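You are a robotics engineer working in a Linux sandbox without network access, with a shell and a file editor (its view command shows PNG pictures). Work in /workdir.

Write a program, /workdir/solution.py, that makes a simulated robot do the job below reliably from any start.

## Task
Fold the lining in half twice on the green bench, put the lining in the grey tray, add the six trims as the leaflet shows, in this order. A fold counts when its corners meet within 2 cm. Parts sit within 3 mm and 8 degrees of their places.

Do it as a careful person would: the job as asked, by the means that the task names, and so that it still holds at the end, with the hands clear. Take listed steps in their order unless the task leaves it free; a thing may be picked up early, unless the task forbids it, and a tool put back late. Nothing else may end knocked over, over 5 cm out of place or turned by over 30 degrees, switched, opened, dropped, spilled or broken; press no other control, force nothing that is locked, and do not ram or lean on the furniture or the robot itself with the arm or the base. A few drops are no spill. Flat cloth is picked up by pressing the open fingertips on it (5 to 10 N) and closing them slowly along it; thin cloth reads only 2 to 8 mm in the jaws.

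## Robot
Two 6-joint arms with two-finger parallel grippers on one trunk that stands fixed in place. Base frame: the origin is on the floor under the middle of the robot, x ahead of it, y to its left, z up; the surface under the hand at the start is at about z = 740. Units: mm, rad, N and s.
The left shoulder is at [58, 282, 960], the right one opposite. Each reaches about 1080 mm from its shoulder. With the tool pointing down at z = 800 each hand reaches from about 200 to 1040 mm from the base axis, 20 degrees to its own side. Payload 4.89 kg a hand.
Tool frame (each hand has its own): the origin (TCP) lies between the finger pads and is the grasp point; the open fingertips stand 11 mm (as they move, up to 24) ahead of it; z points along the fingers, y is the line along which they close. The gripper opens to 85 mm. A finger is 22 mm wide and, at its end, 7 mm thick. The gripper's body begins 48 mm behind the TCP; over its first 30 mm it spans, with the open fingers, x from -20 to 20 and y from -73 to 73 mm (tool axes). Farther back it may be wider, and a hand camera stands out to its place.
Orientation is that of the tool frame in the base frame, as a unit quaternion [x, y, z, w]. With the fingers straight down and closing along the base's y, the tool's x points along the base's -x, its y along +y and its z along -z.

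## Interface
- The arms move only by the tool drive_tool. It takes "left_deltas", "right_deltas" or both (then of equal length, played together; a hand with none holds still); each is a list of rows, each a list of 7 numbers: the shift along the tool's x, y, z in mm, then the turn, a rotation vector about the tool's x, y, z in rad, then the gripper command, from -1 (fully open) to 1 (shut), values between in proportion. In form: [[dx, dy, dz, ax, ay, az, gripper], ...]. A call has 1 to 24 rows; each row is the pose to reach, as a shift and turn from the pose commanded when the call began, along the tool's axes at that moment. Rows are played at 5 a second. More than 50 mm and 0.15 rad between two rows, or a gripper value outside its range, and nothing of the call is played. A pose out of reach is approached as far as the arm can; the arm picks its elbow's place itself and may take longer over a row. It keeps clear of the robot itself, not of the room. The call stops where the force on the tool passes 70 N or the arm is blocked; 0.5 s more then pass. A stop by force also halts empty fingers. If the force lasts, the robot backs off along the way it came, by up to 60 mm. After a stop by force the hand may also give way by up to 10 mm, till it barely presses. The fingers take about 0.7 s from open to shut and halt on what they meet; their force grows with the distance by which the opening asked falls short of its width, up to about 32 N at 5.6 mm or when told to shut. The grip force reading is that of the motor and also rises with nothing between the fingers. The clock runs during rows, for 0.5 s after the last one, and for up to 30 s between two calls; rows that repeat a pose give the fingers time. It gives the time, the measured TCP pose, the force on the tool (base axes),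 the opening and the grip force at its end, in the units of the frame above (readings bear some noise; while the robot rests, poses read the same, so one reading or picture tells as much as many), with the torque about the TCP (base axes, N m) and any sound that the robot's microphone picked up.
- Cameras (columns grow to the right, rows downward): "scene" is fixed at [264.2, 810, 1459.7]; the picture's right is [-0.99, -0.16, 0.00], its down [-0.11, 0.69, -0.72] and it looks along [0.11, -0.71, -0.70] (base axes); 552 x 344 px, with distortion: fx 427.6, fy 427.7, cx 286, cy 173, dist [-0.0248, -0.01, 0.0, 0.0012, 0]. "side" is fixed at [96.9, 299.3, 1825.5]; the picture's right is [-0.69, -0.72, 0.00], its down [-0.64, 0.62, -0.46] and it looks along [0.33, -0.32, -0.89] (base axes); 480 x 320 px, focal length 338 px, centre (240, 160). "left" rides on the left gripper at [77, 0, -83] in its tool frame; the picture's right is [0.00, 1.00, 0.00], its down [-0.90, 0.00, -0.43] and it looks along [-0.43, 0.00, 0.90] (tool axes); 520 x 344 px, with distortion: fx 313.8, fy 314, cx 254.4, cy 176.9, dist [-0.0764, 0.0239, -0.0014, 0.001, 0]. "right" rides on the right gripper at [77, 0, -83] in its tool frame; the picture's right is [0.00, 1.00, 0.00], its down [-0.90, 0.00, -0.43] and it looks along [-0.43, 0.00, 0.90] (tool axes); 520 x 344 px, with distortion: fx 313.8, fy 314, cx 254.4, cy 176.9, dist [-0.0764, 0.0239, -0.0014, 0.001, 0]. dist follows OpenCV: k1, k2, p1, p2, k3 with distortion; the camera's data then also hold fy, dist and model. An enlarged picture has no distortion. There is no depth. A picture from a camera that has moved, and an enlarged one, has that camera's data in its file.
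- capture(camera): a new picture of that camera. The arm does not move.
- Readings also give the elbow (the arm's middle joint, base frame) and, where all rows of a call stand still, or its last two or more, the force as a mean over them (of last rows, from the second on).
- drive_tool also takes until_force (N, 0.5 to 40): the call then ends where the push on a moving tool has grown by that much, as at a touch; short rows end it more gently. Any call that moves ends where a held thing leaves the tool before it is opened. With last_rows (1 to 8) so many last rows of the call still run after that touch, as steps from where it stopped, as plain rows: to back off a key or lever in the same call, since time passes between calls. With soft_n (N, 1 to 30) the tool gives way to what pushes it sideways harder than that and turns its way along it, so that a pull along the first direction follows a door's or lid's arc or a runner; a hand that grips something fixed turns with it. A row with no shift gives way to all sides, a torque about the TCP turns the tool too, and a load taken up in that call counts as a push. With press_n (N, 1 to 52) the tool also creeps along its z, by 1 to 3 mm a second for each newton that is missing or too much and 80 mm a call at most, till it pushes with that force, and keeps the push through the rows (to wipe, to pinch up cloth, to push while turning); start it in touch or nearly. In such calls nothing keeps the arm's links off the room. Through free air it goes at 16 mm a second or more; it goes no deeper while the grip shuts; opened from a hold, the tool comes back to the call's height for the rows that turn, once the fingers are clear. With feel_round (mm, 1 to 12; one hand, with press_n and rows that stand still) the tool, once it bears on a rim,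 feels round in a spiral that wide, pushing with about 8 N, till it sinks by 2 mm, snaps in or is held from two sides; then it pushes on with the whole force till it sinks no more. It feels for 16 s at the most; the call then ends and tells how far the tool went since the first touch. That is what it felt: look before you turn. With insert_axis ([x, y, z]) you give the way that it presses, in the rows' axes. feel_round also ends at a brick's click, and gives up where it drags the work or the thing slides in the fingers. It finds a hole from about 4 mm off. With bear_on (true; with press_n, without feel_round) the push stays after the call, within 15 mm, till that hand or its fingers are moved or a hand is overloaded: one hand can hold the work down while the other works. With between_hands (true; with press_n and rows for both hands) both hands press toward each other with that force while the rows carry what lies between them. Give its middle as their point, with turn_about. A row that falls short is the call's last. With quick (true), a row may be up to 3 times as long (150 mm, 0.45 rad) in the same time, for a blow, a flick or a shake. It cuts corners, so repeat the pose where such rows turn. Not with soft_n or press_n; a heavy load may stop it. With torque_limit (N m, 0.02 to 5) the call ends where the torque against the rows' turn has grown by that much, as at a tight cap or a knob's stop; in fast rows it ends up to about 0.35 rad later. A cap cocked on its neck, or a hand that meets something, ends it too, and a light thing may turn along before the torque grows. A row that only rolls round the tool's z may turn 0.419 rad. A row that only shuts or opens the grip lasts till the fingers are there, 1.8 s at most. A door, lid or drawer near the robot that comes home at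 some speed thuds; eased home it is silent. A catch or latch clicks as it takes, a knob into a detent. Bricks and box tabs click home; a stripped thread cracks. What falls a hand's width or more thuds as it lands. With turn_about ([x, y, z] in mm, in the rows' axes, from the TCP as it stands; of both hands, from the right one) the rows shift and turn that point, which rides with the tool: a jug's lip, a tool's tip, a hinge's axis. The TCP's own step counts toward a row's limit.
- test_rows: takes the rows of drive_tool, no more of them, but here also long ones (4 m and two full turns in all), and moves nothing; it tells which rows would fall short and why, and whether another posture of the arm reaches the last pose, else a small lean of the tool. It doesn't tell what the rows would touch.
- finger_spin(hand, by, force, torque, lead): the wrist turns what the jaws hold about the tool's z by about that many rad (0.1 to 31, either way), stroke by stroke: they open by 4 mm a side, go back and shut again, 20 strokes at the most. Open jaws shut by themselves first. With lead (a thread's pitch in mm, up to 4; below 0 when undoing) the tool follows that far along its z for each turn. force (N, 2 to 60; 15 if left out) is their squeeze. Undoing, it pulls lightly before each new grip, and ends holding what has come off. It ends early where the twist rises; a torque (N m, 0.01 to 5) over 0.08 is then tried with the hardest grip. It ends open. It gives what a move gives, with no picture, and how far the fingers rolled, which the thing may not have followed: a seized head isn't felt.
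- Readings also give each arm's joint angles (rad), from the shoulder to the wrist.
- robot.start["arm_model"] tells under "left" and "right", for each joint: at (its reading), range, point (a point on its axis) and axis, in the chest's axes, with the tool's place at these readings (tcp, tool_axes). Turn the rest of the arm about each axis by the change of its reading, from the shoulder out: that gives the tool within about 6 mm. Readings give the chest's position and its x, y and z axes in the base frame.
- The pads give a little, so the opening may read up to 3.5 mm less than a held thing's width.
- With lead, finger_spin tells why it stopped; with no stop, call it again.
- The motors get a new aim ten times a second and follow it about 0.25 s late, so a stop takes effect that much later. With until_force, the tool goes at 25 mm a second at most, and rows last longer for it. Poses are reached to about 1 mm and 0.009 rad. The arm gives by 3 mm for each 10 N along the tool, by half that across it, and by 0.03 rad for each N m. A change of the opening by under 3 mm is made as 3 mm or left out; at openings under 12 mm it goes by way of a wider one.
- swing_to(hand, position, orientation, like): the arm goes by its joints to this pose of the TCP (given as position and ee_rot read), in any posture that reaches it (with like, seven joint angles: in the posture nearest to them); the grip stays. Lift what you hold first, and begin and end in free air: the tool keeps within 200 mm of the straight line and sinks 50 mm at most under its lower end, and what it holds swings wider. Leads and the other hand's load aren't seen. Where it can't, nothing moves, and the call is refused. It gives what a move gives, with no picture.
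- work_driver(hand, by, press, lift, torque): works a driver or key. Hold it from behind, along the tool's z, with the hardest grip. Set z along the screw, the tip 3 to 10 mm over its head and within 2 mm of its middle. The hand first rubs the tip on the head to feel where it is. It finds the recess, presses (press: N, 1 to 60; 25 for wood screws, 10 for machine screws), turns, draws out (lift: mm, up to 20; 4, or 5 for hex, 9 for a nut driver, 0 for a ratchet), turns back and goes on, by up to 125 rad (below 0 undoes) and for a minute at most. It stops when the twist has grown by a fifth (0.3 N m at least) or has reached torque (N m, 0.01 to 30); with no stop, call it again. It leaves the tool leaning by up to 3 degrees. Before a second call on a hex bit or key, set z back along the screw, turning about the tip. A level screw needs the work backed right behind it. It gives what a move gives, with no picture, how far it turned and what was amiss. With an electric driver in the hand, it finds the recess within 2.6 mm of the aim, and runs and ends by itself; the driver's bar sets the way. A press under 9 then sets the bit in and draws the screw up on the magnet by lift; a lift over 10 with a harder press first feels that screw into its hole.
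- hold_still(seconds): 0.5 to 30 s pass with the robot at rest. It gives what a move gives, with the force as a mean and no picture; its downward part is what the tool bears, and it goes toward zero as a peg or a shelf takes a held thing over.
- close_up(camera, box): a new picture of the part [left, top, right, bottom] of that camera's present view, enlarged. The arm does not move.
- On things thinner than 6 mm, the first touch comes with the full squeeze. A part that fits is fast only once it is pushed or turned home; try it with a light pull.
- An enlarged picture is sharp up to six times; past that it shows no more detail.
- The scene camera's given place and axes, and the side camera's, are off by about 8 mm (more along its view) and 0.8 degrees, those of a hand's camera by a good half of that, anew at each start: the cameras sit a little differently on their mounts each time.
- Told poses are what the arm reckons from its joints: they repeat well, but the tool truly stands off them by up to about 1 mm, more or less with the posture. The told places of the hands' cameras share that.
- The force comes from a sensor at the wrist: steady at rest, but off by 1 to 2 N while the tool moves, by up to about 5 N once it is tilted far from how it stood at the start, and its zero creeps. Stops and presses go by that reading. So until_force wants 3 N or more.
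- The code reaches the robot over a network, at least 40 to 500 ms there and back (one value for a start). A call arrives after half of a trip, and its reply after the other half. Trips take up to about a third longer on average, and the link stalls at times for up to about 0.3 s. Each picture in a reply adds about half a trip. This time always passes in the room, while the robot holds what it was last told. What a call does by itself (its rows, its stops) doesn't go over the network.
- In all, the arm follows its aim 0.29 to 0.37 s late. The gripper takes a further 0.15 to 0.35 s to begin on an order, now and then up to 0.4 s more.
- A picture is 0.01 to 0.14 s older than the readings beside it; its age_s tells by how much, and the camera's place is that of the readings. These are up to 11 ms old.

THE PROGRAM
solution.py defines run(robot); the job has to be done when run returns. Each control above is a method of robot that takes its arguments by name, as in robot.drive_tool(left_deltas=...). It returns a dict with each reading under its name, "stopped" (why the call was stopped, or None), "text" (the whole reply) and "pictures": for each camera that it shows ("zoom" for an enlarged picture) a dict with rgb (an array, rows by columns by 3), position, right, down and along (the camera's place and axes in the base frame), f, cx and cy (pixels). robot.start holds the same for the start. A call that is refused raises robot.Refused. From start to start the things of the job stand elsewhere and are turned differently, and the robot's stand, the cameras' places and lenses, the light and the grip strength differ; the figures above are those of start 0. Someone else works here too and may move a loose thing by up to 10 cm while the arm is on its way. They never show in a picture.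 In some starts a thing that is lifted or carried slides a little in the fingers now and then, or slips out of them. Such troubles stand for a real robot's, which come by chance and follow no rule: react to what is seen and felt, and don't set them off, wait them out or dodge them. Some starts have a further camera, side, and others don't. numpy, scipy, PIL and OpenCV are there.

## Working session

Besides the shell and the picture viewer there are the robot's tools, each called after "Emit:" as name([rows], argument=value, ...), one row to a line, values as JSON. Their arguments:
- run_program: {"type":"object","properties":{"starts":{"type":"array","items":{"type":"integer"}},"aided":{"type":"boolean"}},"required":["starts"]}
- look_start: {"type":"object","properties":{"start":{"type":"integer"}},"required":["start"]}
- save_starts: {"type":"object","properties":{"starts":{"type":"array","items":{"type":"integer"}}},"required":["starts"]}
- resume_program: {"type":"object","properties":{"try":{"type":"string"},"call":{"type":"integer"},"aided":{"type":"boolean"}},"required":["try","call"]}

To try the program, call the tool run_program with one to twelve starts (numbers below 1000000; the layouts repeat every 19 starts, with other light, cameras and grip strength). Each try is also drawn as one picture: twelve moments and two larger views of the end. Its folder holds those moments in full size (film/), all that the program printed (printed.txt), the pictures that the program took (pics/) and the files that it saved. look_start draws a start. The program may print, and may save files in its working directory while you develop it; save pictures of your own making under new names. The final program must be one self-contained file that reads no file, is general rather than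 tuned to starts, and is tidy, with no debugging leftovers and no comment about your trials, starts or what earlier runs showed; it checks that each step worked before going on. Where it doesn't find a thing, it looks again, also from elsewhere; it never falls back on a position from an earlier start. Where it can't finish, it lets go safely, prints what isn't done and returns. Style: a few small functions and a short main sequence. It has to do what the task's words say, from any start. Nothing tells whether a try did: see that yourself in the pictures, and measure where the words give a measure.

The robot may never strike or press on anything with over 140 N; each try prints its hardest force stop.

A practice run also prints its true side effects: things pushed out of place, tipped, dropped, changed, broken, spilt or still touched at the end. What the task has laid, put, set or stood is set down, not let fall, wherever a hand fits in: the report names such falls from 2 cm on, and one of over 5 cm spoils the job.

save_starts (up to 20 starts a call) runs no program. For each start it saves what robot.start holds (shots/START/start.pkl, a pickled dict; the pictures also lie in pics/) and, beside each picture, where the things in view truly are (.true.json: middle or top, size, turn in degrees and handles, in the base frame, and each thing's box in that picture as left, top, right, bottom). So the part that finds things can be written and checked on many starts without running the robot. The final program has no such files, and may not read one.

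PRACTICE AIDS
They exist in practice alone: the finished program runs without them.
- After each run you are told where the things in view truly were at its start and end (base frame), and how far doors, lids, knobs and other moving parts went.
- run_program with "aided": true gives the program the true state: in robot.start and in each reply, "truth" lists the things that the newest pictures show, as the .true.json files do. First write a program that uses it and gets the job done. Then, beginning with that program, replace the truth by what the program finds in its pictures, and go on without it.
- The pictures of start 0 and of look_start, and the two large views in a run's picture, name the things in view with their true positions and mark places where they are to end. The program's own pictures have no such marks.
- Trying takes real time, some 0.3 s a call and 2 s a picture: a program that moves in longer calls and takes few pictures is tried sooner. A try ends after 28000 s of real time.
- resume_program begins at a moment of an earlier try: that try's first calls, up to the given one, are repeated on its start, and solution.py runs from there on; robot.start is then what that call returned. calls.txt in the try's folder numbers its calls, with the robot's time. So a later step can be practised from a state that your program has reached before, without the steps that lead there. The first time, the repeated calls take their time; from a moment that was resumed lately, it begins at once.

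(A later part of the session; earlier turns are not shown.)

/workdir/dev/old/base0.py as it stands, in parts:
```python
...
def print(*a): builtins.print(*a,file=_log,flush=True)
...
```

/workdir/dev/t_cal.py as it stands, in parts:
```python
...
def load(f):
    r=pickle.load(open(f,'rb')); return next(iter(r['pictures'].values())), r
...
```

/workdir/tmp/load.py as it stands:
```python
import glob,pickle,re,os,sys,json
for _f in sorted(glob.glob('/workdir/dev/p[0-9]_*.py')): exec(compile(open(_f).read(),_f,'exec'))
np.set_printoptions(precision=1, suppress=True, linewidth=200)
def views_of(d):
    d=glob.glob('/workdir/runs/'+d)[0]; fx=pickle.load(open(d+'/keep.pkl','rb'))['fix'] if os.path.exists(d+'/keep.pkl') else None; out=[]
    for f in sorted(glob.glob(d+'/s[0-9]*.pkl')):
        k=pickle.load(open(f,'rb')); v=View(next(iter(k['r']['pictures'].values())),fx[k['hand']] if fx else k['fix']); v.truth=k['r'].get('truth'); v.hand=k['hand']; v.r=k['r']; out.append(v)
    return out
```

Emit:
run_program(starts=[418,419,420,421,422,423,424,425,426,429,431,436], aided=true)

```text
start 418: the program ran to its end; ended at 571 s after 349 calls; force stops 0; side effects: none; picture: runs/059_start418/film.png
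truly, at the start (base frame, mm): lining middle [407.0, -355.0, 753.0], its own corners [[380.0, -401.0, 741.0], [317.0, -346.0, 741.0], [361.0, -203.0, 741.0], [522.0, -417.0, 741.0]], 38% lying open; green bench top [620.0, 125.0, 740.0], turned 90.0 degrees; grey tray top [360.0, 170.0, 746.0], turned -90.0 degrees; small webbing roll middle [540.0, 433.0, 761.0], turned -9.0 degrees; small thread cone middle [466.0, 446.0, 788.0], turned -84.0 degrees; zip tape roll middle [418.0, 368.0, 764.0], turned -84.0 degrees; wound bobbin middle [406.0, 421.0, 755.0], turned 35.0 degrees; wound bobbin middle [357.0, 361.0, 755.0], turned -50.0 degrees; strap buckle middle [247.0, 392.0, 755.0], turned 75.0 degrees; tray leaflet middle [690.0, -10.0, 873.0], turned -90.0 degrees; grey tray middle [420.0, 170.0, 774.0], turned -90.0 degrees; trims board middle [400.0, 401.0, 747.0], turned -84.0 degrees
truly, at the end (base frame, mm): lining middle [407.0, -355.0, 753.0], its own corners [[380.0, -401.0, 741.0], [317.0, -346.0, 741.0], [361.0, -203.0, 741.0], [522.0, -417.0, 741.0]], 38% lying open; green bench top [620.0, 125.0, 740.0], turned 90.0 degrees; grey tray top [360.0, 165.0, 746.0], turned -89.0 degrees; small webbing roll middle [549.0, 252.0, 770.0], turned -41.0 degrees; small thread cone middle [554.0, 167.0, 797.0], turned -104.0 degrees; zip tape roll middle [551.0, 83.0, 773.0], turned 85.0 degrees; wound bobbin middle [493.0, 207.0, 764.0], turned 17.0 degrees; wound bobbin middle [493.0, 207.0, 775.0], turned -91.0 degrees; strap buckle middle [247.0, 392.0, 755.0], turned 75.0 degrees; grey tray middle [420.0, 166.0, 774.0], turned -89.0 degrees; trims board middle [400.0, 401.0, 747.0], turned -84.0 degrees; tray leaflet middle [690.0, -10.0, 873.0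], turned -90.0 degrees

start 419: the program ran to its end; ended at 533 s after 302 calls; force stops 0; side effects: none; picture: runs/059_start419/film.png
truly, at the start (base frame, mm): lining middle [535.0, -412.0, 753.0], its own corners [[492.0, -449.0, 741.0], [447.0, -378.0, 741.0], [543.0, -260.0, 741.0], [618.0, -510.0, 741.0]], 39% lying open; green bench top [670.0, 75.0, 740.0], turned 90.0 degrees; grey tray top [410.0, 120.0, 746.0], turned -90.0 degrees; small webbing roll middle [586.0, 300.0, 761.0], turned -94.0 degrees; small thread cone middle [585.0, 474.0, 759.0], turned 177.0 degrees; zip tape roll middle [476.0, 308.0, 764.0], turned -94.0 degrees; wound bobbin middle [457.0, 366.0, 755.0], turned 154.0 degrees; wound bobbin middle [401.0, 367.0, 755.0], turned 131.0 degrees; strap buckle middle [313.0, 346.0, 757.0], turned -23.0 degrees; grey tray middle [470.0, 120.0, 774.0], turned -90.0 degrees; trims board middle [464.0, 344.0, 747.0], turned -94.0 degrees; tray leaflet middle [740.0, -60.0, 873.0], turned -90.0 degrees
truly, at the end (base frame, mm): lining middle [535.0, -412.0, 753.0], its own corners [[492.0, -449.0, 741.0], [447.0, -378.0, 741.0], [543.0, -260.0, 741.0], [618.0, -510.0, 741.0]], 39% lying open; grey tray top [407.0, 117.0, 746.0], turned -89.0 degrees; small webbing roll middle [595.0, 206.0, 770.0], turned -96.0 degrees; small thread cone middle [601.0, 121.0, 797.0], turned 85.0 degrees; zip tape roll middle [599.0, 36.0, 773.0], turned -54.0 degrees; wound bobbin middle [540.0, 160.0, 764.0], turned 125.0 degrees; wound bobbin middle [539.0, 215.0, 764.0], turned 89.0 degrees; strap buckle middle [313.0, 346.0, 757.0], turned -23.0 degrees; grey tray middle [467.0, 118.0, 774.0], turned -89.0 degrees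; trims board middle [464.0, 344.0, 747.0], turned -94.0 degrees; tray leaflet middle [740.0, -60.0, 873.0], turned -90.0 degrees

start 420: the program ran to its end; ended at 625 s after 357 calls; force stops 0; side effects: none; picture: runs/059_start420/film.png
truly, at the start (base frame, mm): lining middle [426.0, -448.0, 758.0], its own corners [[394.0, -480.0, 741.0], [342.0, -437.0, 755.0], [368.0, -394.0, 745.0], [524.0, -515.0, 741.0]], 27% lying open; green bench top [620.0, 125.0, 740.0], turned 90.0 degrees; grey tray top [360.0, 170.0, 746.0], turned -90.0 degrees; small webbing roll middle [582.0, 346.0, 760.0], turned -114.0 degrees; small thread cone middle [529.0, 421.0, 788.0], turned 93.0 degrees; zip tape roll middle [418.0, 372.0, 764.0], turned -18.0 degrees; wound bobbin middle [312.0, 428.0, 755.0], turned -132.0 degrees; wound bobbin middle [407.0, 433.0, 755.0], turned 87.0 degrees; strap buckle middle [295.0, 350.0, 759.0], turned 19.0 degrees; tray leaflet middle [690.0, -10.0, 873.0], turned -90.0 degrees; grey tray middle [420.0, 170.0, 774.0], turned -90.0 degrees; trims board middle [415.0, 390.0, 747.0], turned -90.0 degrees; roll of pouch cloth middle [854.0, -400.0, 782.0], turned -180.0 degrees
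truly, at the end (base frame, mm): lining middle [426.0, -448.0, 758.0], its own corners [[394.0, -480.0, 741.0], [342.0, -437.0, 755.0], [368.0, -394.0, 745.0], [524.0, -515.0, 741.0]], 27% lying open; green bench top [620.0, 125.0, 740.0], turned 90.0 degrees; grey tray top [357.0, 170.0, 746.0], turned -90.0 degrees; small webbing roll middle [547.0, 254.0, 770.0], turned -122.0 degrees; small thread cone middle [551.0, 169.0, 797.0], turned 56.0 degrees; zip tape roll middle [547.0, 83.0, 773.0], turned -46.0 degrees; wound bobbin middle [491.0, 209.0, 764.0], turned 179.0 degrees; wound bobbin middle [492.0, 265.0, 764.0], turned 58.0 degrees; strap buckle middle [360.0, 621.0, 746.0], turned -74.0 degrees; trims board middle [415.0, 390.0, 747.0], turned -90.0 degrees

start 421: the program ran to its end; ended at 226 s after 131 calls; force stops 0; side effects: none; picture: runs/059_start421/film.png
truly, at the start (base frame, mm): lining middle [524.0, -470.0, 755.0], its own corners [[509.0, -512.0, 741.0], [434.0, -485.0, 744.0], [473.0, -320.0, 741.0], [630.0, -528.0, 741.0]], 36% lying open; green bench top [720.0, 25.0, 740.0], turned 90.0 degrees; grey tray top [460.0, 70.0, 746.0], turned -90.0 degrees; small webbing roll middle [608.0, 373.0, 760.0], turned -4.0 degrees; small thread cone middle [434.0, 339.0, 788.0], turned 68.0 degrees; zip tape roll middle [547.0, 258.0, 764.0], turned -88.0 degrees; wound bobbin middle [497.0, 314.0, 755.0], turned 154.0 degrees; wound bobbin middle [479.0, 265.0, 755.0], turned -88.0 degrees; strap buckle middle [361.0, 263.0, 753.0], turned -165.0 degrees; tray leaflet middle [790.0, -110.0, 873.0], turned -90.0 degrees; trims board middle [531.0, 292.0, 747.0], turned -88.0 degrees; grey tray middle [520.0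, 70.0, 774.0], turned -90.0 degrees
truly, at the end (base frame, mm): lining middle [524.0, -470.0, 755.0], its own corners [[509.0, -512.0, 741.0], [434.0, -485.0, 744.0], [473.0, -320.0, 741.0], [630.0, -528.0, 741.0]], 36% lying open; green bench top [720.0, 25.0, 740.0], turned 90.0 degrees; grey tray top [460.0, 70.0, 746.0], turned -90.0 degrees; small webbing roll middle [650.0, 155.0, 770.0], turned -97.0 degrees; small thread cone middle [654.0, 70.0, 797.0], turned 41.0 degrees; zip tape roll middle [650.0, -16.0, 773.0], turned -82.0 degrees; wound bobbin middle [497.0, 314.0, 755.0], turned 154.0 degrees; wound bobbin middle [479.0, 265.0, 755.0], turned -88.0 degrees; strap buckle middle [361.0, 263.0, 753.0], turned -165.0 degrees; tray leaflet middle [790.0, -110.0, 873.0], turned -90.0 degrees; grey tray middle [520.0, 70.0, 774.0], turned -90.0 degrees; trims board middle [531.0, 292.0, 747.0], turned -88.0 degrees

start 422: the program ran to its end; ended at 566 s after 351 calls; force stops 0; side effects: none; picture: runs/059_start422/film.png
truly, at the start (base frame, mm): lining middle [366.0, -433.0, 759.0], its own corners [[320.0, -468.0, 741.0], [298.0, -389.0, 747.0], [323.0, -369.0, 760.0], [451.0, -514.0, 741.0]], 27% lying open; green bench top [620.0, 125.0, 740.0], turned 90.0 degrees; grey tray top [360.0, 170.0, 746.0], turned -90.0 degrees; small webbing roll middle [543.0, 357.0, 761.0], turned 56.0 degrees; small thread cone middle [482.0, 448.0, 788.0], turned -81.0 degrees; zip tape roll middle [435.0, 351.0, 764.0], turned 38.0 degrees; wound bobbin middle [394.0, 424.0, 755.0], turned -47.0 degrees; wound bobbin middle [351.0, 334.0, 755.0], turned 75.0 degrees; strap buckle middle [274.0, 421.0, 759.0], turned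 -33.0 degrees; tray leaflet middle [691.0, -38.0, 873.0], turned -90.0 degrees; roll of pouch cloth middle [854.0, -400.0, 782.0], turned -180.0 degrees; grey tray middle [420.0, 170.0, 774.0], turned -90.0 degrees; trims board middle [396.0, 383.0, 747.0], turned -91.0 degrees; roll of pouch cloth middle [969.0, -410.0, 790.0], turned -180.0 degrees
truly, at the end (base frame, mm): lining middle [366.0, -433.0, 759.0], its own corners [[320.0, -468.0, 741.0], [298.0, -389.0, 747.0], [323.0, -369.0, 760.0], [451.0, -514.0, 741.0]], 27% lying open; green bench top [620.0, 125.0, 740.0], turned 90.0 degrees; grey tray top [359.0, 169.0, 746.0], turned -90.0 degrees; small webbing roll middle [548.0, 253.0, 770.0], turned 47.0 degrees; small thread cone middle [552.0, 169.0, 797.0], turned -102.0 degrees; zip tape roll middle [548.0, 84.0, 773.0], turned 5.0 degrees; wound bobbin middle [492.0, 209.0, 775.0], turned -39.0 degrees; wound bobbin middle [492.0, 209.0, 764.0], turned 0.0 degrees; strap buckle middle [274.0, 421.0, 759.0], turned -33.0 degrees; grey tray middle [419.0, 169.0, 774.0], turned -90.0 degrees; trims board middle [396.0, 383.0, 747.0], turned -91.0 degrees; tray leaflet middle [691.0, -38.0, 873.0], turned -90.0 degrees

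start 423: the program ran to its end; ended at 569 s after 328 calls; force stops 0; side effects: none; picture: runs/059_start423/film.png
truly, at the start (base frame, mm): lining middle [456.0, -363.0, 753.0], its own corners [[418.0, -397.0, 741.0], [369.0, -333.0, 741.0], [444.0, -219.0, 741.0], [556.0, -454.0, 741.0]], 38% lying open; green bench top [620.0, 125.0, 740.0], turned 90.0 degrees; grey tray top [360.0, 170.0, 746.0], turned -90.0 degrees; small webbing roll middle [545.0, 360.0, 761.0], turned -87.0 degrees; small thread cone middle [517.0, 528.0, 759.0], turned -20.0 degrees; zip tape roll middle [421.0, 362.0, 764.0], turned 98.0 degrees; wound bobbin middle [363.0, 426.0, 755.0], turned -87.0 degrees; wound bobbin middle [336.0, 363.0, 755.0], turned 163.0 degrees; strap buckle middle [274.0, 382.0, 758.0], turned 119.0 degrees; roll of pouch cloth middle [854.0, -400.0, 782.0], turned -180.0 degrees; tray leaflet middle [690.0, -10.0, 873.0], turned -90.0 degrees; grey tray middle [420.0, 170.0, 774.0], turned -90.0 degrees; roll of pouch cloth middle [969.0, -410.0, 790.0], turned -180.0 degrees; trims board middle [418.0, 389.0, 747.0], turned -87.0 degrees
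truly, at the end (base frame, mm): lining middle [456.0, -363.0, 753.0], its own corners [[418.0, -397.0, 741.0], [369.0, -333.0, 741.0], [444.0, -219.0, 741.0], [556.0, -454.0, 741.0]], 38% lying open; green bench top [620.0, 125.0, 740.0], turned 90.0 degrees; grey tray top [359.0, 170.0, 746.0], turned -90.0 degrees; small webbing roll middle [550.0, 254.0, 770.0], turned -95.0 degrees; small thread cone middle [553.0, 169.0, 797.0], turned -77.0 degrees; zip tape roll middle [549.0, 84.0, 773.0], turned 109.0 degrees; wound bobbin middle [493.0, 209.0, 764.0], turned -121.0 degrees; wound bobbin middle [493.0, 210.0, 775.0], turned 89.0 degrees; strap buckle middle [274.0, 382.0, 758.0], turned 119.0 degrees; grey tray middle [419.0, 170.0, 774.0], turned -90.0 degrees; trims board middle [418.0, 389.0, 747.0], turned -87.0 degrees; tray leaflet middle [690.0, -10.0, 873.0], turned -90.0 degrees

start 424: the program ran to its end; ended at 528 s after 326 calls; force stops 0; side effects: none; picture: runs/059_start424/film.png
truly, at the start (base frame, mm): lining middle [458.0, -534.0, 754.0], its own corners [[429.0, -572.0, 741.0], [367.0, -522.0, 742.0], [404.0, -438.0, 749.0], [570.0, -592.0, 741.0]], 33% lying open; green bench top [620.0, 25.0, 740.0], turned 90.0 degrees; grey tray top [360.0, 70.0, 746.0], turned -90.0 degrees; small webbing roll middle [564.0, 312.0, 761.0], turned 98.0 degrees; small thread cone middle [442.0, 431.0, 759.0], turned -173.0 degrees; zip tape roll middle [418.0, 240.0, 764.0], turned -80.0 degrees; wound bobbin middle [317.0, 251.0, 755.0], turned -170.0 degrees; wound bobbin middle [321.0, 328.0, 755.0], turned 23.0 degrees; strap buckle middle [245.0, 306.0, 752.0], turned -90.0 degrees; grey tray middle [420.0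, 70.0, 774.0], turned -90.0 degrees; tray leaflet middle [690.0, -110.0, 873.0], turned -90.0 degrees; trims board middle [415.0, 290.0, 747.0], turned -90.0 degrees; roll of pouch cloth middle [854.0, -500.0, 782.0], turned -180.0 degrees; roll of pouch cloth middle [969.0, -510.0, 790.0], turned -180.0 degrees
truly, at the end (base frame, mm): lining middle [458.0, -534.0, 754.0], its own corners [[429.0, -572.0, 741.0], [367.0, -522.0, 742.0], [404.0, -438.0, 749.0], [570.0, -592.0, 741.0]], 33% lying open; green bench top [620.0, 25.0, 740.0], turned 90.0 degrees; grey tray top [360.0, 70.0, 746.0], turned -90.0 degrees; small webbing roll middle [551.0, 153.0, 770.0], turned 95.0 degrees; small thread cone middle [554.0, 68.0, 797.0], turned 111.0 degrees; zip tape roll middle [550.0, -17.0, 773.0], turned 8.0 degrees; wound bobbin middle [424.0, 437.0, 746.0], turned -163.0 degrees; wound bobbin middle [494.0, 109.0, 764.0], turned -22.0 degrees; strap buckle middle [244.0, 306.0, 751.0], turned -90.0 degrees; trims board middle [415.0, 290.0, 747.0], turned -90.0 degrees; grey tray middle [420.0, 69.0, 774.0], turned -90.0 degrees

start 425: the program ran to its end; ended at 586 s after 382 calls; force stops 0; side effects: none; picture: runs/059_start425/film.png
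truly, at the start (base frame, mm): lining middle [359.0, -552.0, 758.0], its own corners [[320.0, -564.0, 741.0], [282.0, -499.0, 750.0], [344.0, -476.0, 791.0], [409.0, -661.0, 741.0]], 29% lying open; green bench top [620.0, 25.0, 740.0], turned 90.0 degrees; grey tray top [360.0, 70.0, 746.0], turned -90.0 degrees; small webbing roll middle [563.0, 351.0, 761.0], turned -111.0 degrees; small thread cone middle [469.0, 332.0, 788.0], turned -87.0 degrees; zip tape roll middle [418.0, 257.0, 764.0], turned -87.0 degrees; wound bobbin middle [400.0, 317.0, 755.0], turned -38.0 degrees; wound bobbin middle [350.0, 264.0, 755.0], turned -87.0 degrees; strap buckle middle [271.0, 353.0, 755.0], turned 64.0 degrees; tray leaflet middle [690.0, -110.0, 873.0], turned -90.0 degrees; grey tray middle [420.0, 70.0, 774.0], turned -90.0 degrees; trims board middle [401.0, 291.0, 747.0], turned -87.0 degrees
truly, at the end (base frame, mm): lining middle [359.0, -552.0, 758.0], its own corners [[320.0, -564.0, 741.0], [282.0, -499.0, 750.0], [344.0, -476.0, 791.0], [409.0, -661.0, 741.0]], 29% lying open; green bench top [620.0, 25.0, 740.0], turned 90.0 degrees; grey tray top [364.0, 66.0, 746.0], turned -91.0 degrees; small webbing roll middle [555.0, 146.0, 770.0], turned -119.0 degrees; small thread cone middle [556.0, 61.0, 797.0], turned -97.0 degrees; zip tape roll middle [552.0, -24.0, 773.0], turned 164.0 degrees; wound bobbin middle [400.0, 317.0, 755.0], turned -38.0 degrees; wound bobbin middle [350.0, 264.0, 755.0], turned -87.0 degrees; strap buckle middle [271.0, 353.0, 755.0], turned 64.0 degrees; tray leaflet middle [690.0, -110.0, 873.0], turned -90.0 degrees; grey tray middle [424.0, 64.0, 774.0], turned -91.0 degrees; trims board middle [401.0, 291.0, 747.0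], turned -87.0 degrees

start 426: the program ran to its end; ended at 538 s after 340 calls; force stops 0; side effects: none; picture: runs/059_start426/film.png
truly, at the start (base frame, mm): lining middle [442.0, -526.0, 756.0], its own corners [[397.0, -546.0, 741.0], [368.0, -474.0, 748.0], [443.0, -446.0, 747.0], [493.0, -634.0, 741.0]], 32% lying open; green bench top [670.0, 75.0, 740.0], turned 90.0 degrees; grey tray top [410.0, 120.0, 746.0], turned -90.0 degrees; small webbing roll middle [634.0, 401.0, 759.0], turned -174.0 degrees; small thread cone middle [489.0, 402.0, 788.0], turned -18.0 degrees; zip tape roll middle [480.0, 305.0, 764.0], turned -90.0 degrees; wound bobbin middle [418.0, 344.0, 755.0], turned 171.0 degrees; wound bobbin middle [373.0, 383.0, 755.0], turned -103.0 degrees; strap buckle middle [565.0, 313.0, 755.0], turned 3.0 degrees; trims board middle [465.0, 340.0, 747.0], turned -90.0 degrees; tray leaflet middle [740.0, -60.0, 873.0], turned -90.0 degrees; grey tray middle [470.0, 120.0, 774.0], turned -90.0 degrees
truly, at the end (base frame, mm): lining middle [442.0, -526.0, 756.0], its own corners [[397.0, -546.0, 741.0], [368.0, -474.0, 748.0], [443.0, -446.0, 747.0], [493.0, -634.0, 741.0]], 32% lying open; grey tray top [410.0, 120.0, 746.0], turned -90.0 degrees; small webbing roll middle [600.0, 205.0, 770.0], turned -179.0 degrees; small thread cone middle [603.0, 120.0, 797.0], turned -35.0 degrees; zip tape roll middle [600.0, 35.0, 773.0], turned -93.0 degrees; wound bobbin middle [544.0, 161.0, 764.0], turned 166.0 degrees; wound bobbin middle [543.0, 161.0, 775.0], turned -163.0 degrees; strap buckle middle [562.0, 315.0, 755.0], turned 2.0 degrees; grey tray middle [470.0, 120.0, 774.0], turned -90.0 degrees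; trims board middle [462.0, 344.0, 747.0], turned -91.0 degrees; tray leaflet middle [740.0, -60.0, 873.0], turned -90.0 degrees

start 429: the program ran to its end; ended at 563 s after 346 calls; force stops 0; side effects: none; picture: runs/059_start429/film.png
truly, at the start (base frame, mm): lining middle [388.0, -415.0, 755.0], its own corners [[344.0, -440.0, 741.0], [321.0, -399.0, 762.0], [378.0, -278.0, 741.0], [446.0, -497.0, 742.0]], 33% lying open; green bench top [620.0, 125.0, 740.0], turned 90.0 degrees; grey tray top [360.0, 170.0, 746.0], turned -90.0 degrees; small webbing roll middle [564.0, 363.0, 761.0], turned -71.0 degrees; small thread cone middle [534.0, 444.0, 788.0], turned 84.0 degrees; zip tape roll middle [414.0, 367.0, 764.0], turned -91.0 degrees; wound bobbin middle [392.0, 429.0, 755.0], turned -50.0 degrees; wound bobbin middle [346.0, 378.0, 755.0], turned -91.0 degrees; strap buckle middle [249.0, 362.0, 755.0], turned 133.0 degrees; tray leaflet middle [690.0, -10.0, 873.0], turned -90.0 degrees; trims board middle [400.0, 402.0, 747.0], turned -91.0 degrees; grey tray middle [420.0, 170.0, 774.0], turned -90.0 degrees
truly, at the end (base frame, mm): lining middle [388.0, -415.0, 755.0], its own corners [[344.0, -440.0, 741.0], [321.0, -399.0, 762.0], [378.0, -278.0, 741.0], [446.0, -497.0, 742.0]], 33% lying open; green bench top [620.0, 125.0, 740.0], turned 90.0 degrees; grey tray top [356.0, 169.0, 746.0], turned -90.0 degrees; small webbing roll middle [546.0, 254.0, 770.0], turned -66.0 degrees; small thread cone middle [550.0, 170.0, 797.0], turned 57.0 degrees; zip tape roll middle [546.0, 85.0, 773.0], turned -105.0 degrees; wound bobbin middle [490.0, 209.0, 764.0], turned -87.0 degrees; wound bobbin middle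 [489.0, 209.0, 775.0], turned -111.0 degrees; strap buckle middle [249.0, 363.0, 755.0], turned 133.0 degrees; grey tray middle [416.0, 169.0, 774.0], turned -90.0 degrees; trims board middle [400.0, 402.0, 747.0], turned -92.0 degrees; tray leaflet middle [690.0, -10.0, 873.0], turned -90.0 degrees

start 431: the program ran to its end; ended at 565 s after 305 calls; force stops 0; side effects: none; picture: runs/059_start431/film.png
truly, at the start (base frame, mm): lining middle [448.0, -456.0, 754.0], its own corners [[422.0, -498.0, 741.0], [353.0, -455.0, 741.0], [413.0, -302.0, 741.0], [549.0, -519.0, 741.0]], 37% lying open; green bench top [620.0, 125.0, 740.0], turned 90.0 degrees; grey tray top [360.0, 170.0, 746.0], turned -90.0 degrees; small webbing roll middle [539.0, 377.0, 761.0], turned 18.0 degrees; small thread cone middle [550.0, 485.0, 784.0], turned 137.0 degrees; zip tape roll middle [397.0, 363.0, 764.0], turned 83.0 degrees; wound bobbin middle [425.0, 426.0, 755.0], turned 8.0 degrees; wound bobbin middle [328.0, 362.0, 755.0], turned -126.0 degrees; strap buckle middle [265.0, 361.0, 755.0], turned -177.0 degrees; tray leaflet middle [690.0, -10.0, 873.0], turned -90.0 degrees; grey tray middle [420.0, 170.0, 774.0], turned -90.0 degrees; trims board middle [414.0, 404.0, 747.0], turned -94.0 degrees; roll of pouch cloth middle [854.0, -400.0, 782.0], turned -180.0 degrees
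truly, at the end (base frame, mm): lining middle [448.0, -456.0, 754.0], its own corners [[422.0, -498.0, 741.0], [353.0, -455.0, 741.0], [413.0, -302.0, 741.0], [549.0, -519.0, 741.0]], 37% lying open; green bench top [620.0, 125.0, 740.0], turned 90.0 degrees; grey tray top [357.0, 171.0, 746.0], turned -89.0 degrees; small webbing roll middle [546.0, 258.0, 770.0], turned 11.0 degrees; small thread cone middle [551.0, 173.0, 797.0], turned 57.0 degrees; zip tape roll middle [548.0, 88.0, 773.0], turned 48.0 degrees; wound bobbin middle [491.0, 213.0, 764.0], turned 6.0 degrees; wound bobbin middle [491.0, 212.0, 775.0], turned -180.0 degrees; strap buckle middle [265.0, 361.0, 755.0], turned -177.0 degrees; grey tray middle [417.0, 172.0, 774.0], turned -89.0 degrees; trims board middle [414.0, 404.0, 747.0], turned -94.0 degrees; tray leaflet middle [690.0, -10.0, 873.0], turned -90.0 degrees

start 436: the program ran to its end; ended at 300 s after 194 calls; force stops 0; side effects: none; picture: runs/059_start436/film.png
truly, at the start (base frame, mm): lining middle [456.0, -414.0, 754.0], its own corners [[419.0, -426.0, 741.0], [384.0, -369.0, 742.0], [473.0, -260.0, 741.0], [524.0, -518.0, 741.0]], 36% lying open; green bench top [670.0, 75.0, 740.0], turned 90.0 degrees; grey tray top [410.0, 120.0, 746.0], turned -90.0 degrees; small webbing roll middle [580.0, 369.0, 761.0], turned -60.0 degrees; small thread cone middle [481.0, 385.0, 788.0], turned 36.0 degrees; zip tape roll middle [480.0, 293.0, 764.0], turned -134.0 degrees; wound bobbin middle [412.0, 380.0, 755.0], turned -90.0 degrees; wound bobbin middle [382.0, 281.0, 755.0], turned -16.0 degrees; strap buckle middle [348.0, 382.0, 758.0], turned 25.0 degrees; trims board middle [465.0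, 340.0, 747.0], turned -90.0 degrees; grey tray middle [470.0, 120.0, 774.0], turned -90.0 degrees; tray leaflet middle [740.0, -60.0, 873.0], turned -90.0 degrees; roll of pouch cloth middle [904.0, -450.0, 782.0], turned -180.0 degrees
truly, at the end (base frame, mm): lining middle [456.0, -414.0, 754.0], its own corners [[419.0, -426.0, 741.0], [384.0, -369.0, 742.0], [473.0, -260.0, 741.0], [524.0, -518.0, 741.0]], 36% lying open; green bench top [670.0, 75.0, 740.0], turned 90.0 degrees; grey tray top [409.0, 120.0, 746.0], turned -90.0 degrees; small webbing roll middle [599.0, 204.0, 770.0], turned -78.0 degrees; small thread cone middle [602.0, 119.0, 797.0], turned 1.0 degrees; zip tape roll middle [599.0, 34.0, 773.0], turned -96.0 degrees; wound bobbin middle [543.0, 160.0, 775.0], turned -105.0 degrees; wound bobbin middle [543.0, 160.0, 764.0], turned 22.0 degrees; strap buckle middle [348.0, 382.0, 758.0], turned 25.0 degrees; tray leaflet middle [777.0, -76.0, 873.0], turned -107.0 degrees; grey tray middle [469.0, 120.0, 774.0], turned -90.0 degrees; trims board middle [465.0, 340.0, 747.0], turned -90.0 degrees
```

```bash
cd /workdir; for d in runs/059_*; do echo $d $(grep -E "RESULT|VARIANT" $d/log.txt | cut -c1-60 | sed 's/RESULT//' | tr '\n' ' ') fails: $(grep -c failed $d/log.txt); done; cut -c1-220 runs/059_start418/log.txt | head -70
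```

```text
runs/059_start418 VARIANT 0 webbing roll 85.8 thread cone 134.1 zip tape roll 440.4 CRASH back (most recent call last): placed.append(add_trim(rig, shape, seat, rise, tray, pla fails: 6
runs/059_start419 VARIANT 1 webbing roll 90.7 thread cone 231.5 zip tape roll 353.9 bobbin 422.0 CRASH back (most recent call last): placed.append(add_trim(rig, shape, seat, rise, tray, pla fails: 4
runs/059_start420 VARIANT 2 webbing roll 107.0 thread cone 155.6 zip tape roll 316.8 bobbin 416.0 bobbin 477.9 CRASH back (most recent call last): placed.append(add_trim(rig, shape, seat, rise, tray, pla fails: 3
runs/059_start421 VARIANT 3 webbing roll 95.5 thread cone 152.4 FAILED an arm could not get where it had to fails: 2
runs/059_start422 VARIANT 4 webbing roll 84.1 thread cone 133.2 zip tape roll 297.9 CRASH back (most recent call last): placed.append(add_trim(rig, shape, seat, rise, tray, pla fails: 8
runs/059_start423 VARIANT 5 webbing roll 89.1 thread cone 268.4 zip tape roll 386.7 CRASH back (most recent call last): placed.append(add_trim(rig, shape, seat, rise, tray, pla fails: 5
runs/059_start424 VARIANT 6 webbing roll 87.0 thread cone 193.5 zip tape roll 409.6 CRASH back (most recent call last): placed.append(add_trim(rig, shape, seat, rise, tray, pla fails: 4
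runs/059_start425 VARIANT 7 webbing roll 80.0 thread cone 126.7 CRASH back (most recent call last): placed.append(add_trim(rig, shape, seat, rise, tray, pla fails: 7
runs/059_start426 VARIANT 8 webbing roll 84.2 thread cone 133.8 zip tape roll 197.5 CRASH back (most recent call last): placed.append(add_trim(rig, shape, seat, rise, tray, pla fails: 6
runs/059_start429 VARIANT 11 webbing roll 82.0 thread cone 131.5 zip tape roll 194.9 CRASH back (most recent call last): placed.append(add_trim(rig, shape, seat, rise, tray, pla fails: 7
runs/059_start431 VARIANT 13 webbing roll 91.2 thread cone 145.2 zip tape roll 214.1 CRASH back (most recent call last): placed.append(add_trim(rig, shape, seat, rise, tray, pla fails: 5
runs/059_start436 VARIANT 18 webbing roll 87.0 thread cone 136.6 zip tape roll 183.1 FAILED an arm could not get where it had to fails: 3
VARIANT 0
tray <tra 0.56 [419.2 170.3 756.6] t0 err[ -0.8   0.3 -17.4] t0> [138.  145.5 146.5]
  [41 s13 t54] guess <web 0.65 [539.3 432.9 760.8] t3 err[-0.7 -0.1 -0.2] t0> <web 0.68 [539.8 433.4 760.6] t0 err[-0.2  0.4 -0.4] t0>
  [41 s13 t54] grasp 0 0.94 31.85 17.73
  [43 s14 t60] again <web 0.65 [539.9 433.  759.6] t1 err[-0.1  0.  -1.4] t0> [ 0.  -0.5 -1. ]
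  [45 s14 t65] gripped 0.66 54.8
  [45 s14 t65] seat -0.09 -8.8
  [48 s15 t70] inhand <web 0.60 [548.5 255.2 821.1] t1 err[ 0.5  0.2 -1.9] t0> [-0.3  0.7  0.8] [-0.3  0.6  0.2] [0.6 0.7]
  [48 s15 t70] tray 0.45 [ 0.5  0.3 -0.7]
    !call 50 drive_tool [('until_force', 7)] stopped=stopped in row 1 (left hand): the force on the tool changed by as much as w []
  [50 s15 t74] down2 [-0.2 -0.7  0.1] [0.  0.2 1.8] [0.7 0.  0.7] True
  [59 s17 t86] seated <web 0.58 [549.4 255.6 770.1] t0 err[-0.6  0.6  0.1] t0> [-0.   0.4  1. ] 1.56
RESULT webbing roll 85.8
  [72 s21 t102] guess <thr 0.50 [465.5 445.6 788.6] t1 err[-0.5 -0.4  0.6] t0> <thr 0.45 [465.3 446.  787.6] t1 err[-0.7 -0.  -0.4] t0>
  [72 s21 t102] grasp 0 0.46 19.13 34.76
  [74 s22 t106] again <thr 0.47 [464.5 445.7 787.5] t0 err[-1.5 -0.3 -0.5] t0> [-0.7 -0.3 -0.1]
  [76 s22 t112] gripped 0.42 39.6
  [76 s22 t112] seat -0.09 -9.85
  [79 s23 t118] inhand <thr 0.37 [551.3 170.1 863.6] t1 err[-0.7  0.1 -1.4] t0> [  0.2   0.3 -13.8] [  0.4  -0.3 -15.4] [-1.  -0.4]
  [79 s23 t118] tray 0.43 [ 0.3  0.3 -0.2]
  [81 s23 t122] down2 [-0.1 -0.1  0.3] [0.1 0.3 1.3] [0.2 0.7 3.5] False
  [90 s25 t134] seated <thr 0.46 [552.9 170.8 796.5] t0 err[-0.1  0.8 -0.5] t0> [0.5 0.9 0.9] -1.67
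RESULT thread cone 134.1
  [102 s29 t148] guess <zip 0.68 [417.4 368.  762.9] t1 err[-0.6 -0.  -1.1] t0> <zip 0.71 [417.7 368.3 763.1] t0 err[-0.3  0.3 -0.9] t0>
  [102 s29 t148] grasp 0 2.9 -29.12 12.52
  [104 s30 t152] again <zip 0.66 [418.  368.4 762.7] t0 err[-0.   0.4 -1.3] t0> [ 0.3  0.1 -0.4]
  [106 s30 t157] gripped 0.59 49.6
  [106 s30 t157] seat -0.09 -9.74
  [109 s31 t163] inhand <zip 0.60 [552.2  84.5 821.8] t1 err[ 0.2  0.5 -1.2] t1> [-0.3  0.5  2.7] [ 0.  -0.3  2. ] [-0.6 -0.8]
  [109 s31 t163] tray 0.36 [ 0.5  0.3 -0.7]
    !call 111 drive_tool [('until_force', 7)] stopped=stopped in row 1 (left hand): the force on the tool changed by as much as w []
  [111 s31 t166] down2 [-0.  -0.4 -1.7] [-0.3  1.4 39.9] [-1.2  1.1 -1.2] True
    !call 112 drive_tool [('press_n', 10), ('feel_round', 4)] stopped=stopped in row 4 (left hand): it sank and bears again, or is held from two  ['the left tool went since the first touch: [-0.2, -0.5, -38.6]']
  [112 s31 t171] failed a hand met something
  [134 s37 t198] guess <zip 0.58 [550.7  83.7 771.6] t1 err[-0.3  0.7 -1.4] t0> <zip 0.55 [550.6  83.9 772.2] t0 err[-0.4  0.9 -0.8] t0>
  [134 s37 t198] grasp 0 121.79 -44.78 -10.03
  [136 s38 t205] again <zip 0.50 [550.6  83.9 772. ] t1 err[-0.4  0.9 -1. ] t0> [ 0.1  0.1 -0.2]
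  [138 s38 t210] gripped 0.43 49.2
  [138 s38 t210] seat -0.09 -10.01
  [141 s39 t214] inhand <zip 0.61 [551.   83.9 822.1] t1 err[-0.  -0.1 -1.9] t1> [-0.7  0.5  4. ] [-0.3 -0.2  2.8] [-0.6  0.7]
  [141 s39 t214] tray 0.36 [ 0.4 -1.2 -1. ]
    !call 143 drive_tool [('until_force', 7)] stopped=stopped in row 1 (left hand): the force on the tool changed by as much as w []
  [143 s39 t217] down2 [-0.1 -0.4 -0.9] [ 0.1  0.4 39.4] [ 0.1  0.4 -0.3] True
    !call 144 drive_tool [('press_n', 10), ('feel_round', 4)] stopped=stopped in row 4 (left hand): it sank and bears again, or is held from two  ['the left tool went since the first touch: [-0.2, 0.5, -37.8]']
  [144 s39 t221] failed a hand met something
  [166 s45 t248] guess <zip 0.57 [550.4  83.1 772.1] t1 err[-0.6  0.1 -0.9] t0> <zip 0.55 [550.4  83.2 772.5] t0 err[-0.6  0.2 -0.5] t0>
  [166 s45 t248] grasp 0 121.64 -43.96 -10.01
  [168 s46 t255] again <zip 0.50 [550.9  82.6 770.9] t1 err[-0.1 -0.4 -2.1] t0> [ 0.5 -0.4 -1.5]
  [170 s46 t260] gripped 0.39 50.0
  [170 s46 t260] seat -0.09 -9.79
  [173 s47 t264] inhand <zip 0.60 [551.3  83.3 822.3] t1 err[ 0.3  0.3 -1.7] t0> [-0.5  0.8  4. ] [-0.1  0.1  2.7] [0.2 0.7]
  [173 s47 t264] tray 0.35 [ 0.9 -1.7 -0.6]
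    !call 175 drive_tool [('until_force', 7)] stopped=stopped in row 1 (left hand): the force on the tool changed by as much as w []
  [175 s47 t267] down2 [ 0.4 -0.9 -0.1] [-0.5  1.  39.5] [-0.4  0.8  1.3] True
    !call 176 drive_tool [('press_n', 10), ('feel_round', 4)] stopped=stopped in row 4 (left hand): it sank and bears again, or is held from two  ['the left tool went since the first touch: [-0.8, 0.5, -37.9]']
  [176 s47 t272] failed a hand met something
  [198 s53 t301] guess <zip 0.57 [550.   82.7 772.9] t2 err[ 0.   0.7 -0.1] t0> <zip 0.55 [549.6  82.9 772.7] t0 err[-0.4  0.9 -0.3] t0>
  [198 s53 t301] grasp 0 120.56 -45.56 -9.81
  [200 s54 t310] again <zip 0.50 [550.1  82.9 771.9] t1 err[ 0.1  0.9 -1.1] t0> [ 0.6  0.2 -0.7]
  [202 s54 t315] gripped 0.55 48.8
  [202 s54 t315] seat -0.09 -10.08
  [205 s55 t319] inhand <zip 0.60 [551.1  84.2 821.4] t1 err[ 0.1  0.2 -2.6] t0> [-1.1  0.5  4.4] [ 0.4 -0.1  2.4] [ 0.7 -0.4]
  [205 s55 t319] tray 0.34 [ 1.6 -1.6 -0.2]
    !call 207 drive_tool [('until_force', 7)] stopped=stopped in row 1 (left hand): the force on the tool changed by as much as w []
  [207 s55 t322] down2 [ 0.1  0.5 -0.4] [-0.2  0.8 38.4] [-0.8  2.2 -0.5] True
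    !call 208 drive_tool [('press_n', 10), ('feel_round', 4)] stopped=stopped in row 4 (left hand): it sank and bears again, or is held from two  ['the left tool went since the first touch: [-1.7, 0.1, -38.4]']
  [208 s55 t327] failed a hand met something
  [230 s61 t358] guess <zip 0.57 [549.5  81.8 772.9] t2 err[-0.5  0.8 -0.1] t0> <zip 0.55 [549.8  81.9 772.7] t1 err[-0.2  0.9 -0.3] t0>
  [230 s61 t358] grasp 0 123.09 22.51 -10.0
  [232 s62 t365] again <zip 0.49 [549.5  81.8 771.6] t1 err[-0.5  0.8 -1.4] t0> [-0.1 -0.4 -1.1]
```

```bash
cd /workdir
sed -n '/RESULT zip/,$p' runs/059_start436/log.txt | cut -c1-250 | head -50; echo; sed -n '/RESULT thread/,$p' runs/059_start421/log.txt | cut -c1-250 | tail -12; echo;  sed -n '/RESULT webb/,/RESULT thread/p' runs/059_start423/log.txt | cut -c1-200 | head -40
```

```text
RESULT zip tape roll 183.1
  [133 s37 t199] guess <bob 0.63 [381.6 281.4 754. ] t1 err[-0.4  0.4 -1. ] t0> <bob 0.68 [382.2 281.9 754. ] t0 err[ 0.2  0.9 -1. ] t0>
  [133 s37 t199] grasp 0 3.91 -58.74 10.72
  [135 s38 t204] again <bob 0.71 [382.  280.9 753.9] t2 err[ 0.  -0.1 -1.1] t0> [-0.  -0.9 -0.1]
  [137 s38 t209] gripped 0.58 25.2
  [137 s38 t209] seat -19.95 -10.64
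  [140 s39 t213] inhand <bob 0.69 [547.  160.2 798.6] t3 err[ 2.  -0.8 -2.4] t1> [-3.4  0.2 15.4] [-0.4 -0.2 13.2] [3.  0.8]
  [140 s39 t213] tray 0.41 [ 0.4 -0.8 -0.1]
    !call 142 drive_tool [('until_force', 7)] stopped=stopped in row 1 (left hand): the force on the tool changed by as much as w []
  [142 s39 t216] down2 [-0.6 -0.6 -0.3] [-0.2 -0.4 19.7] [ 0.3 -0.2  0.4] True
    !call 143 drive_tool [('press_n', 10), ('feel_round', 4)] stopped=stopped in row 4 (left hand): it sank and bears again, or is held from two  ['the left tool went since the first touch: [1.4, -0.2, -19.9]']
  [143 s39 t221] failed a hand met something
  [159 s43 t242] guess <bob 0.61 [411.8 380.5 754.1] t4 err[-0.2  0.5 -0.9] t0> <bob 0.66 [412.2 380.7 754.1] t1 err[ 0.2  0.7 -0.9] t0>
  [159 s43 t242] grasp 0 0.48 12.82 17.21
  [161 s44 t246] again <bob 0.69 [412.5 380.9 753.6] t0 err[ 0.5  0.9 -1.4] t0> [ 0.3  0.2 -0.5]
  [163 s44 t252] gripped 0.99 24.8
  [163 s44 t252] seat 0.05 -10.7
  [166 s45 t256] inhand <bob 0.64 [546.6 160.8 797.4] t1 err[ 2.6 -0.2 -3.6] t1> [-2.8 -0.  16.6] [-0.8 -0.6 13.3] [ 1.3 -0.5]
  [166 s45 t256] tray 0.37 [-0.1 -0.6 -0.1]
    !call 168 drive_tool [('until_force', 7)] stopped=stopped in row 1 (left hand): the force on the tool changed by as much as w []
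  [168 s45 t260] down2 [-0.4 -0.4 -0. ] [ 0.1  0.4 18.7] [ 0.5 -0.4  0.6] True
    !call 169 drive_tool [('press_n', 10), ('feel_round', 4)] stopped=stopped in row 4 (left hand): it sank and bears again, or is held from two  ['the left tool went since the first touch: [1.5, -0.3, -8.5]']
  [169 s45 t263] failed a hand met something
  [179 s47 t276] guess <bob 0.23 [237.1 267.5 769.4] t9 err[-305.9  107.5    5.4] t0> <bob 0.23 [237.1 267.5 769.4] t9 err[-305.9  107.5    5.4] t0>
  [179 s47 t276] guess <bob 0.22 [626.1 234.4 761.3] t20 err[83.1 74.4 -2.7] t0> <bob 0.22 [626.1 234.4 761.3] t20 err[83.1 74.4 -2.7] t0>
  [179 s47 t276] guess <bob 0.18 [355.5 386.5 765.5] t12 err[-187.5  226.5    1.5] t0> <bob 0.18 [355.5 386.5 765.5] t12 err[-187.5  226.5    1.5] t0>
  [191 s51 t294] guess <bob 0.38 [550.8 162.7 754.7] t15 err[ 7.8  2.7 -9.3] t0> <bob 0.21 [543.7 160.8 752.9] t5 err[  0.7   0.8 -11.1] t0>
    !call 192 drive_tool [] stopped=None ['left hand out of reach, approached as far as the arm can: row 7 (row 7: joint 3 at its end (1 is at the shoulder); short by 31.0 mm and 0.105 rad)']
  [192 s51 t297] failed an arm could not get where it had to
    !call 194 drive_tool [] stopped=None ['left hand out of reach, approached as far as the arm can: row 1 (row 1: joint 3 at its end (1 is at the shoulder); short by 10.0 mm and 0.0 rad)']
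RESULT FAILED an arm could not get where it had to

  [106 s30 t181] gripped 1.06 49.6
  [106 s30 t181] seat 0.01 -10.04
  [109 s31 t187] inhand <zip 0.59 [652.  -16.5 823.2] t1 err[ 1.   0.5 -1.8] t1> [-1.2  0.2  3.4] [ 0.3 -0.5  1.7] [ 0.9 -0.2]
  [109 s31 t187] tray 0.32 [ 1.   0.1 -0.1]
    !call 111 drive_tool [('until_force', 7)] stopped=stopped in row 1 (left hand): the force on the tool changed by as much as w []
  [111 s31 t190] down2 [ 0.5  0.2 -0.1] [-0.2  1.  38.5] [0.  1.5 1.3] True
    !call 112 drive_tool [('press_n', 10), ('feel_round', 4)] stopped=stopped in row 4 (left hand): it sank and bears again, or is held from two  ['the left tool went since the first touch: [-0.5, 0.5, -38.5]']
  [112 s31 t195] failed a hand met something
    !call 129 drive_tool [] stopped=None ['left hand out of reach, approached as far as the arm can: row 6 (row 6: joint 3 at its end (1 is at the shoulder); short by 24.0 mm and 0.035 rad)']
  [129 s35 t222] failed an arm could not get where it had to
    !call 131 drive_tool [] stopped=None ['left hand out of reach, approached as far as the arm can: row 1 (row 1: joint 3 at its end (1 is at the shoulder); short by 10.0 mm and 0.0 rad)']
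RESULT FAILED an arm could not get where it had to

RESULT webbing roll 89.1
  [72 s21 t108] guess <thr 0.41 [515.9 526.5 760. ] t94 err[-1.1 -1.5  1. ] t95> <thr 0.36 [516.6 526.5 758.2] t95 err[-0.4 -1.5 -0.8] t95>
  [72 s21 t108] grasp 45 46.97 72.55 154.83
  [74 s22 t114] again <thr 0.45 [517.8 526.  758.8] t95 err[ 0.8 -2.  -0.2] t95> [ 1.1 -0.6 -0. ]
  [76 s22 t120] gripped 1.03 42.0
  [76 s22 t120] aside 16.9 [422.  541.8 782.7] [ 0.2  0.6 -0.8] 74.88
    !call 78 drive_tool [('until_force', 4)] stopped=stopped in row 1 (left hand): the force on the tool changed by as much as w []
  [95 s26 t153] guess <thr 0.47 [422.9 546.3 777.7] t0 err[-1.1 -1.7 -1.3] t0> <thr 0.42 [423.1 546.7 778. ] t1 err[-0.9 -1.3 -1. ] t0>
  [95 s26 t153] grasp 0 0.38 37.82 97.85
  [97 s27 t157] again <thr 0.54 [422.5 544.5 780.8] t0 err[-1.5 -3.5  1.8] t0> [-0.7 -1.6  2.8]
  [99 s27 t163] gripped 0.77 39.5
  [99 s27 t163] seat -0.04 -9.79
    !call 100 drive_tool [] stopped=stopped in row 8 (left hand): the held thing left the tool; the commanded p ['heard: thud']
  [103 s28 t170] failed the thread cone has slipped out of the fingers
  [118 s32 t192] guess <thr 0.41 [521.5 529.1 757.7] t86 err[ 0.5 -1.9 -1.3] t95> <thr 0.34 [520.3 529.4 758.6] t92 err[-0.7 -1.6 -0.4] t95>
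  [118 s32 t192] grasp 45 47.42 -21.31 128.96
  [120 s33 t196] again <thr 0.46 [519.2 529.5 759.1] t95 err[-1.8 -1.5  0.1] t95> [-1.   0.6 -1.5]
  [122 s33 t202] gripped 0.68 41.6
  [122 s33 t202] aside 15.19 [542.  628.6 783.1] [ 0.5  0.3 -0.8] 27.61
    !call 124 drive_tool [('until_force', 4)] stopped=stopped in row 1 (left hand): the force on the tool changed by as much as w []
  [141 s37 t234] guess <thr 0.52 [545.6 623.7 793.5] t1 err[-2.4 -9.3 14.5] t0> <thr 0.47 [546.9 632.  778.3] t1 err[-1.1 -1.  -0.7] t0>
  [141 s37 t234] grasp 0 0.19 37.13 221.0
  [143 s38 t238] again <thr 0.56 [546.1 630.1 779.4] t0 err[-1.9 -2.9  0.4] t0> [-0.5 -1.3  1.1]
  [145 s38 t244] gripped 0.39 39.9
  [145 s38 t244] seat -0.04 -9.66
  [148 s39 t251] inhand <thr 0.39 [550.7 168.7 864.9] t1 err[-1.3 -1.3 -2.1] t1> [ -0.2  -0.5 -14.3] [  0.2   0.1 -15.7] [-1.3  0.3]
  [148 s39 t251] tray 0.47 [ 0.4  0.1 -1.2]
    !call 150 drive_tool [('until_force', 7)] stopped=stopped in row 2 (left hand): the force on the tool changed by as much as w []
  [150 s39 t256] down2 [-0.1 -0.4  0.1] [ 0.2 -0.2  2. ] [-0.8 -0.1  0.7] True
  [159 s41 t268] seated <thr 0.42 [552.3 168.4 796.5] t1 err[-0.7 -1.6 -0.5] t0> [ 0.9 -0.   0.6] -0.21
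RESULT thread cone 268.4
```

```bash
cd /workdir; cat > tmp/t1.py <<'E'
exec(open('/workdir/tmp/load.py').read())
last=None
for i,v in enumerate(views_of('059_start436')):
    t=[(t['centre'],t['yaw']) for t in v.truth if t['name']=='tray leaflet']
    if t and t!=last: print(i+1,t,v.r['clock'],v.r['left_position']); last=t
    elif t: print(i+1,end=' ')
E
python3 tmp/t1.py; grep -n "s3[0-9] \|s2[0-9] " runs/059_start436/log.txt | cut -c1-140 | head -24; for d in runs/059_*; do grep -h -E "seated <bob|guess <buc|inhand <buc|seated <buc|held thing" $d/log.txt | cut -c1-170 | head -5; done
```

```text
14:  [72 s21 t103] guess <thr 0.44 [480.6 386.  787.9] t0 err[-0.4  1.  -0.1] t0> <thr 0.42 [481.2 386.1 787.3] t1 err[ 0.2  1.1 -0.7] t0>
15:  [72 s21 t103] grasp 0 0.32 15.51 29.65
16:  [74 s22 t108] again <thr 0.48 [479.7 385.5 789.5] t0 err[-1.3  0.5  1.5] t0> [-1.4 -0.1  2.2]
17:  [76 s22 t115] gripped 1.03 38.4
18:  [76 s22 t115] seat -19.95 -9.73
19:  [79 s23 t120] inhand <thr 0.40 [602.  120.5 862.7] t1 err[ 1.   0.5 -2.3] t0> [  0.    0.4 -13.8] [  0.8  -0.2 -14.9] [-1.4  0.5]
20:  [79 s23 t120] tray 0.49 [ 0.3 -0.  -0.4]
21:  [81 s23 t125] down2 [-0.  -0.9 -0.3] [ 0.  -0.8  1.5] [0.2 0.6 2.7] False
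22:  [90 s25 t137] seated <thr 0.43 [603.2 121.2 796.4] t1 err[ 0.2  1.2 -0.6] t0> [ 0.2 -0.3  0.4] -1.4
24:  [102 s29 t151] guess <zip 0.66 [479.7 293.4 762.2] t2 err[-0.3  0.4 -1.8] t0> <zip 0.70 [480.4 294.1 763.3] t1 err[ 0.4  1.1 -0.7] t0>
25:  [102 s29 t151] grasp 0 2.83 -38.95 10.59
26:  [104 s30 t156] again <zip 0.66 [480.1 292.8 763.3] t1 err[ 0.1 -0.2 -0.7] t0> [-0.3 -1.  -0. ]
27:  [106 s30 t161] gripped 0.58 49.6
28:  [106 s30 t161] seat 0.05 -10.14
29:  [109 s31 t167] inhand <zip 0.60 [600.8  33.1 822.9] t1 err[ 0.8  0.1 -1.1] t0> [-1.   0.5  2.9] [ 0.4 -0.1  2.2] [-0.7  1.1]
30:  [109 s31 t167] tray 0.39 [ 0.1  0.3 -0.3]
31:  [111 s31 t171] down2 [ 0.3 -0.7  0. ] [0.  0.4 1.5] [-1.2  1.4  5. ] False
32:  [120 s33 t183] seated <zip 0.54 [600.2  34.4 772.2] t1 err[ 0.2  0.4 -0.8] t0> [-0.5  0.8  0.3] -2.28
34:  [133 s37 t199] guess <bob 0.63 [381.6 281.4 754. ] t1 err[-0.4  0.4 -1. ] t0> <bob 0.68 [382.2 281.9 754. ] t0 err[ 0.2  0.9 -1. ] t0>
35:  [133 s37 t199] grasp 0 3.91 -58.74 10.72
36:  [135 s38 t204] again <bob 0.71 [382.  280.9 753.9] t2 err[ 0.  -0.1 -1.1] t0> [-0.  -0.9 -0.1]
37:  [137 s38 t209] gripped 0.58 25.2
38:  [137 s38 t209] seat -19.95 -10.64
39:  [140 s39 t213] inhand <bob 0.69 [547.  160.2 798.6] t3 err[ 2.  -0.8 -2.4] t1> [-3.4  0.2 15.4] [-0.4 -0.2 13.2] [3.  0.8]
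  [311 s81 t484] seated <bob 0.52 [494.6 206.2 762.6] t1 err[-0.4  0.2 -1.4] t0> [ 1.3 -3.9  0.3] -1.8
  [237 s63 t422] seated <bob 0.53 [542.5 159.1 763.2] t0 err[-0.5  0.1 -0.8] t0> [-0.8 -0.7  0. ] -0.25
  [259 s67 t416] seated <bob 0.49 [493.3 208.5 762.6] t1 err[ 0.3  0.5 -1.4] t0> [-1.3 -1.5  0.5] -1.16
  [291 s75 t478] seated <bob 0.51 [492.2 263.7 762.8] t1 err[ 0.2 -0.3 -1.2] t0> [-2.4 -1.3  0.7] -2.83
  [304 s79 t493] guess <buc 0.51 [295.8 349.7 757. ] t11 err[ 0.8 -0.3 -2. ] t8> <buc 0.49 [295.5 350.2 756.8] t11 err[ 0.5  0.2 -2.2] t8>
  [327 s84 t528] guess <buc 0.43 [399.5 541.  741.4] t6 err[ 0.5  2.  -4.6] t0> <buc 0.48 [400.1 540.3 744.6] t1 err[ 1.1  1.3 -1.4] t0>
  [334 s86 t544] inhand <buc 0.46 [495.4 127.8 788.5] t5 err[-0.6  0.8  0.5] t0> [ 1.5 -0.9 12.3] [-0.2 -0.2 14.5] [-4.4 -1.2]
    !call 100 drive_tool [] stopped=stopped in row 8 (left hand): the held thing left the tool; the commanded p ['heard: thud']
    !call 290 drive_tool [] stopped=stopped in row 9 (left hand): the held thing left the tool; the commanded p []Traceback (most recent call last):
  File "/workdir/tmp/t1.py", line 5, in <module>
    if t and t!=last: print(i+1,t,v.r['clock'],v.r['left_position']); last=t
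                                  ~~~^^^^^^^^^
KeyError: 'clock'
```

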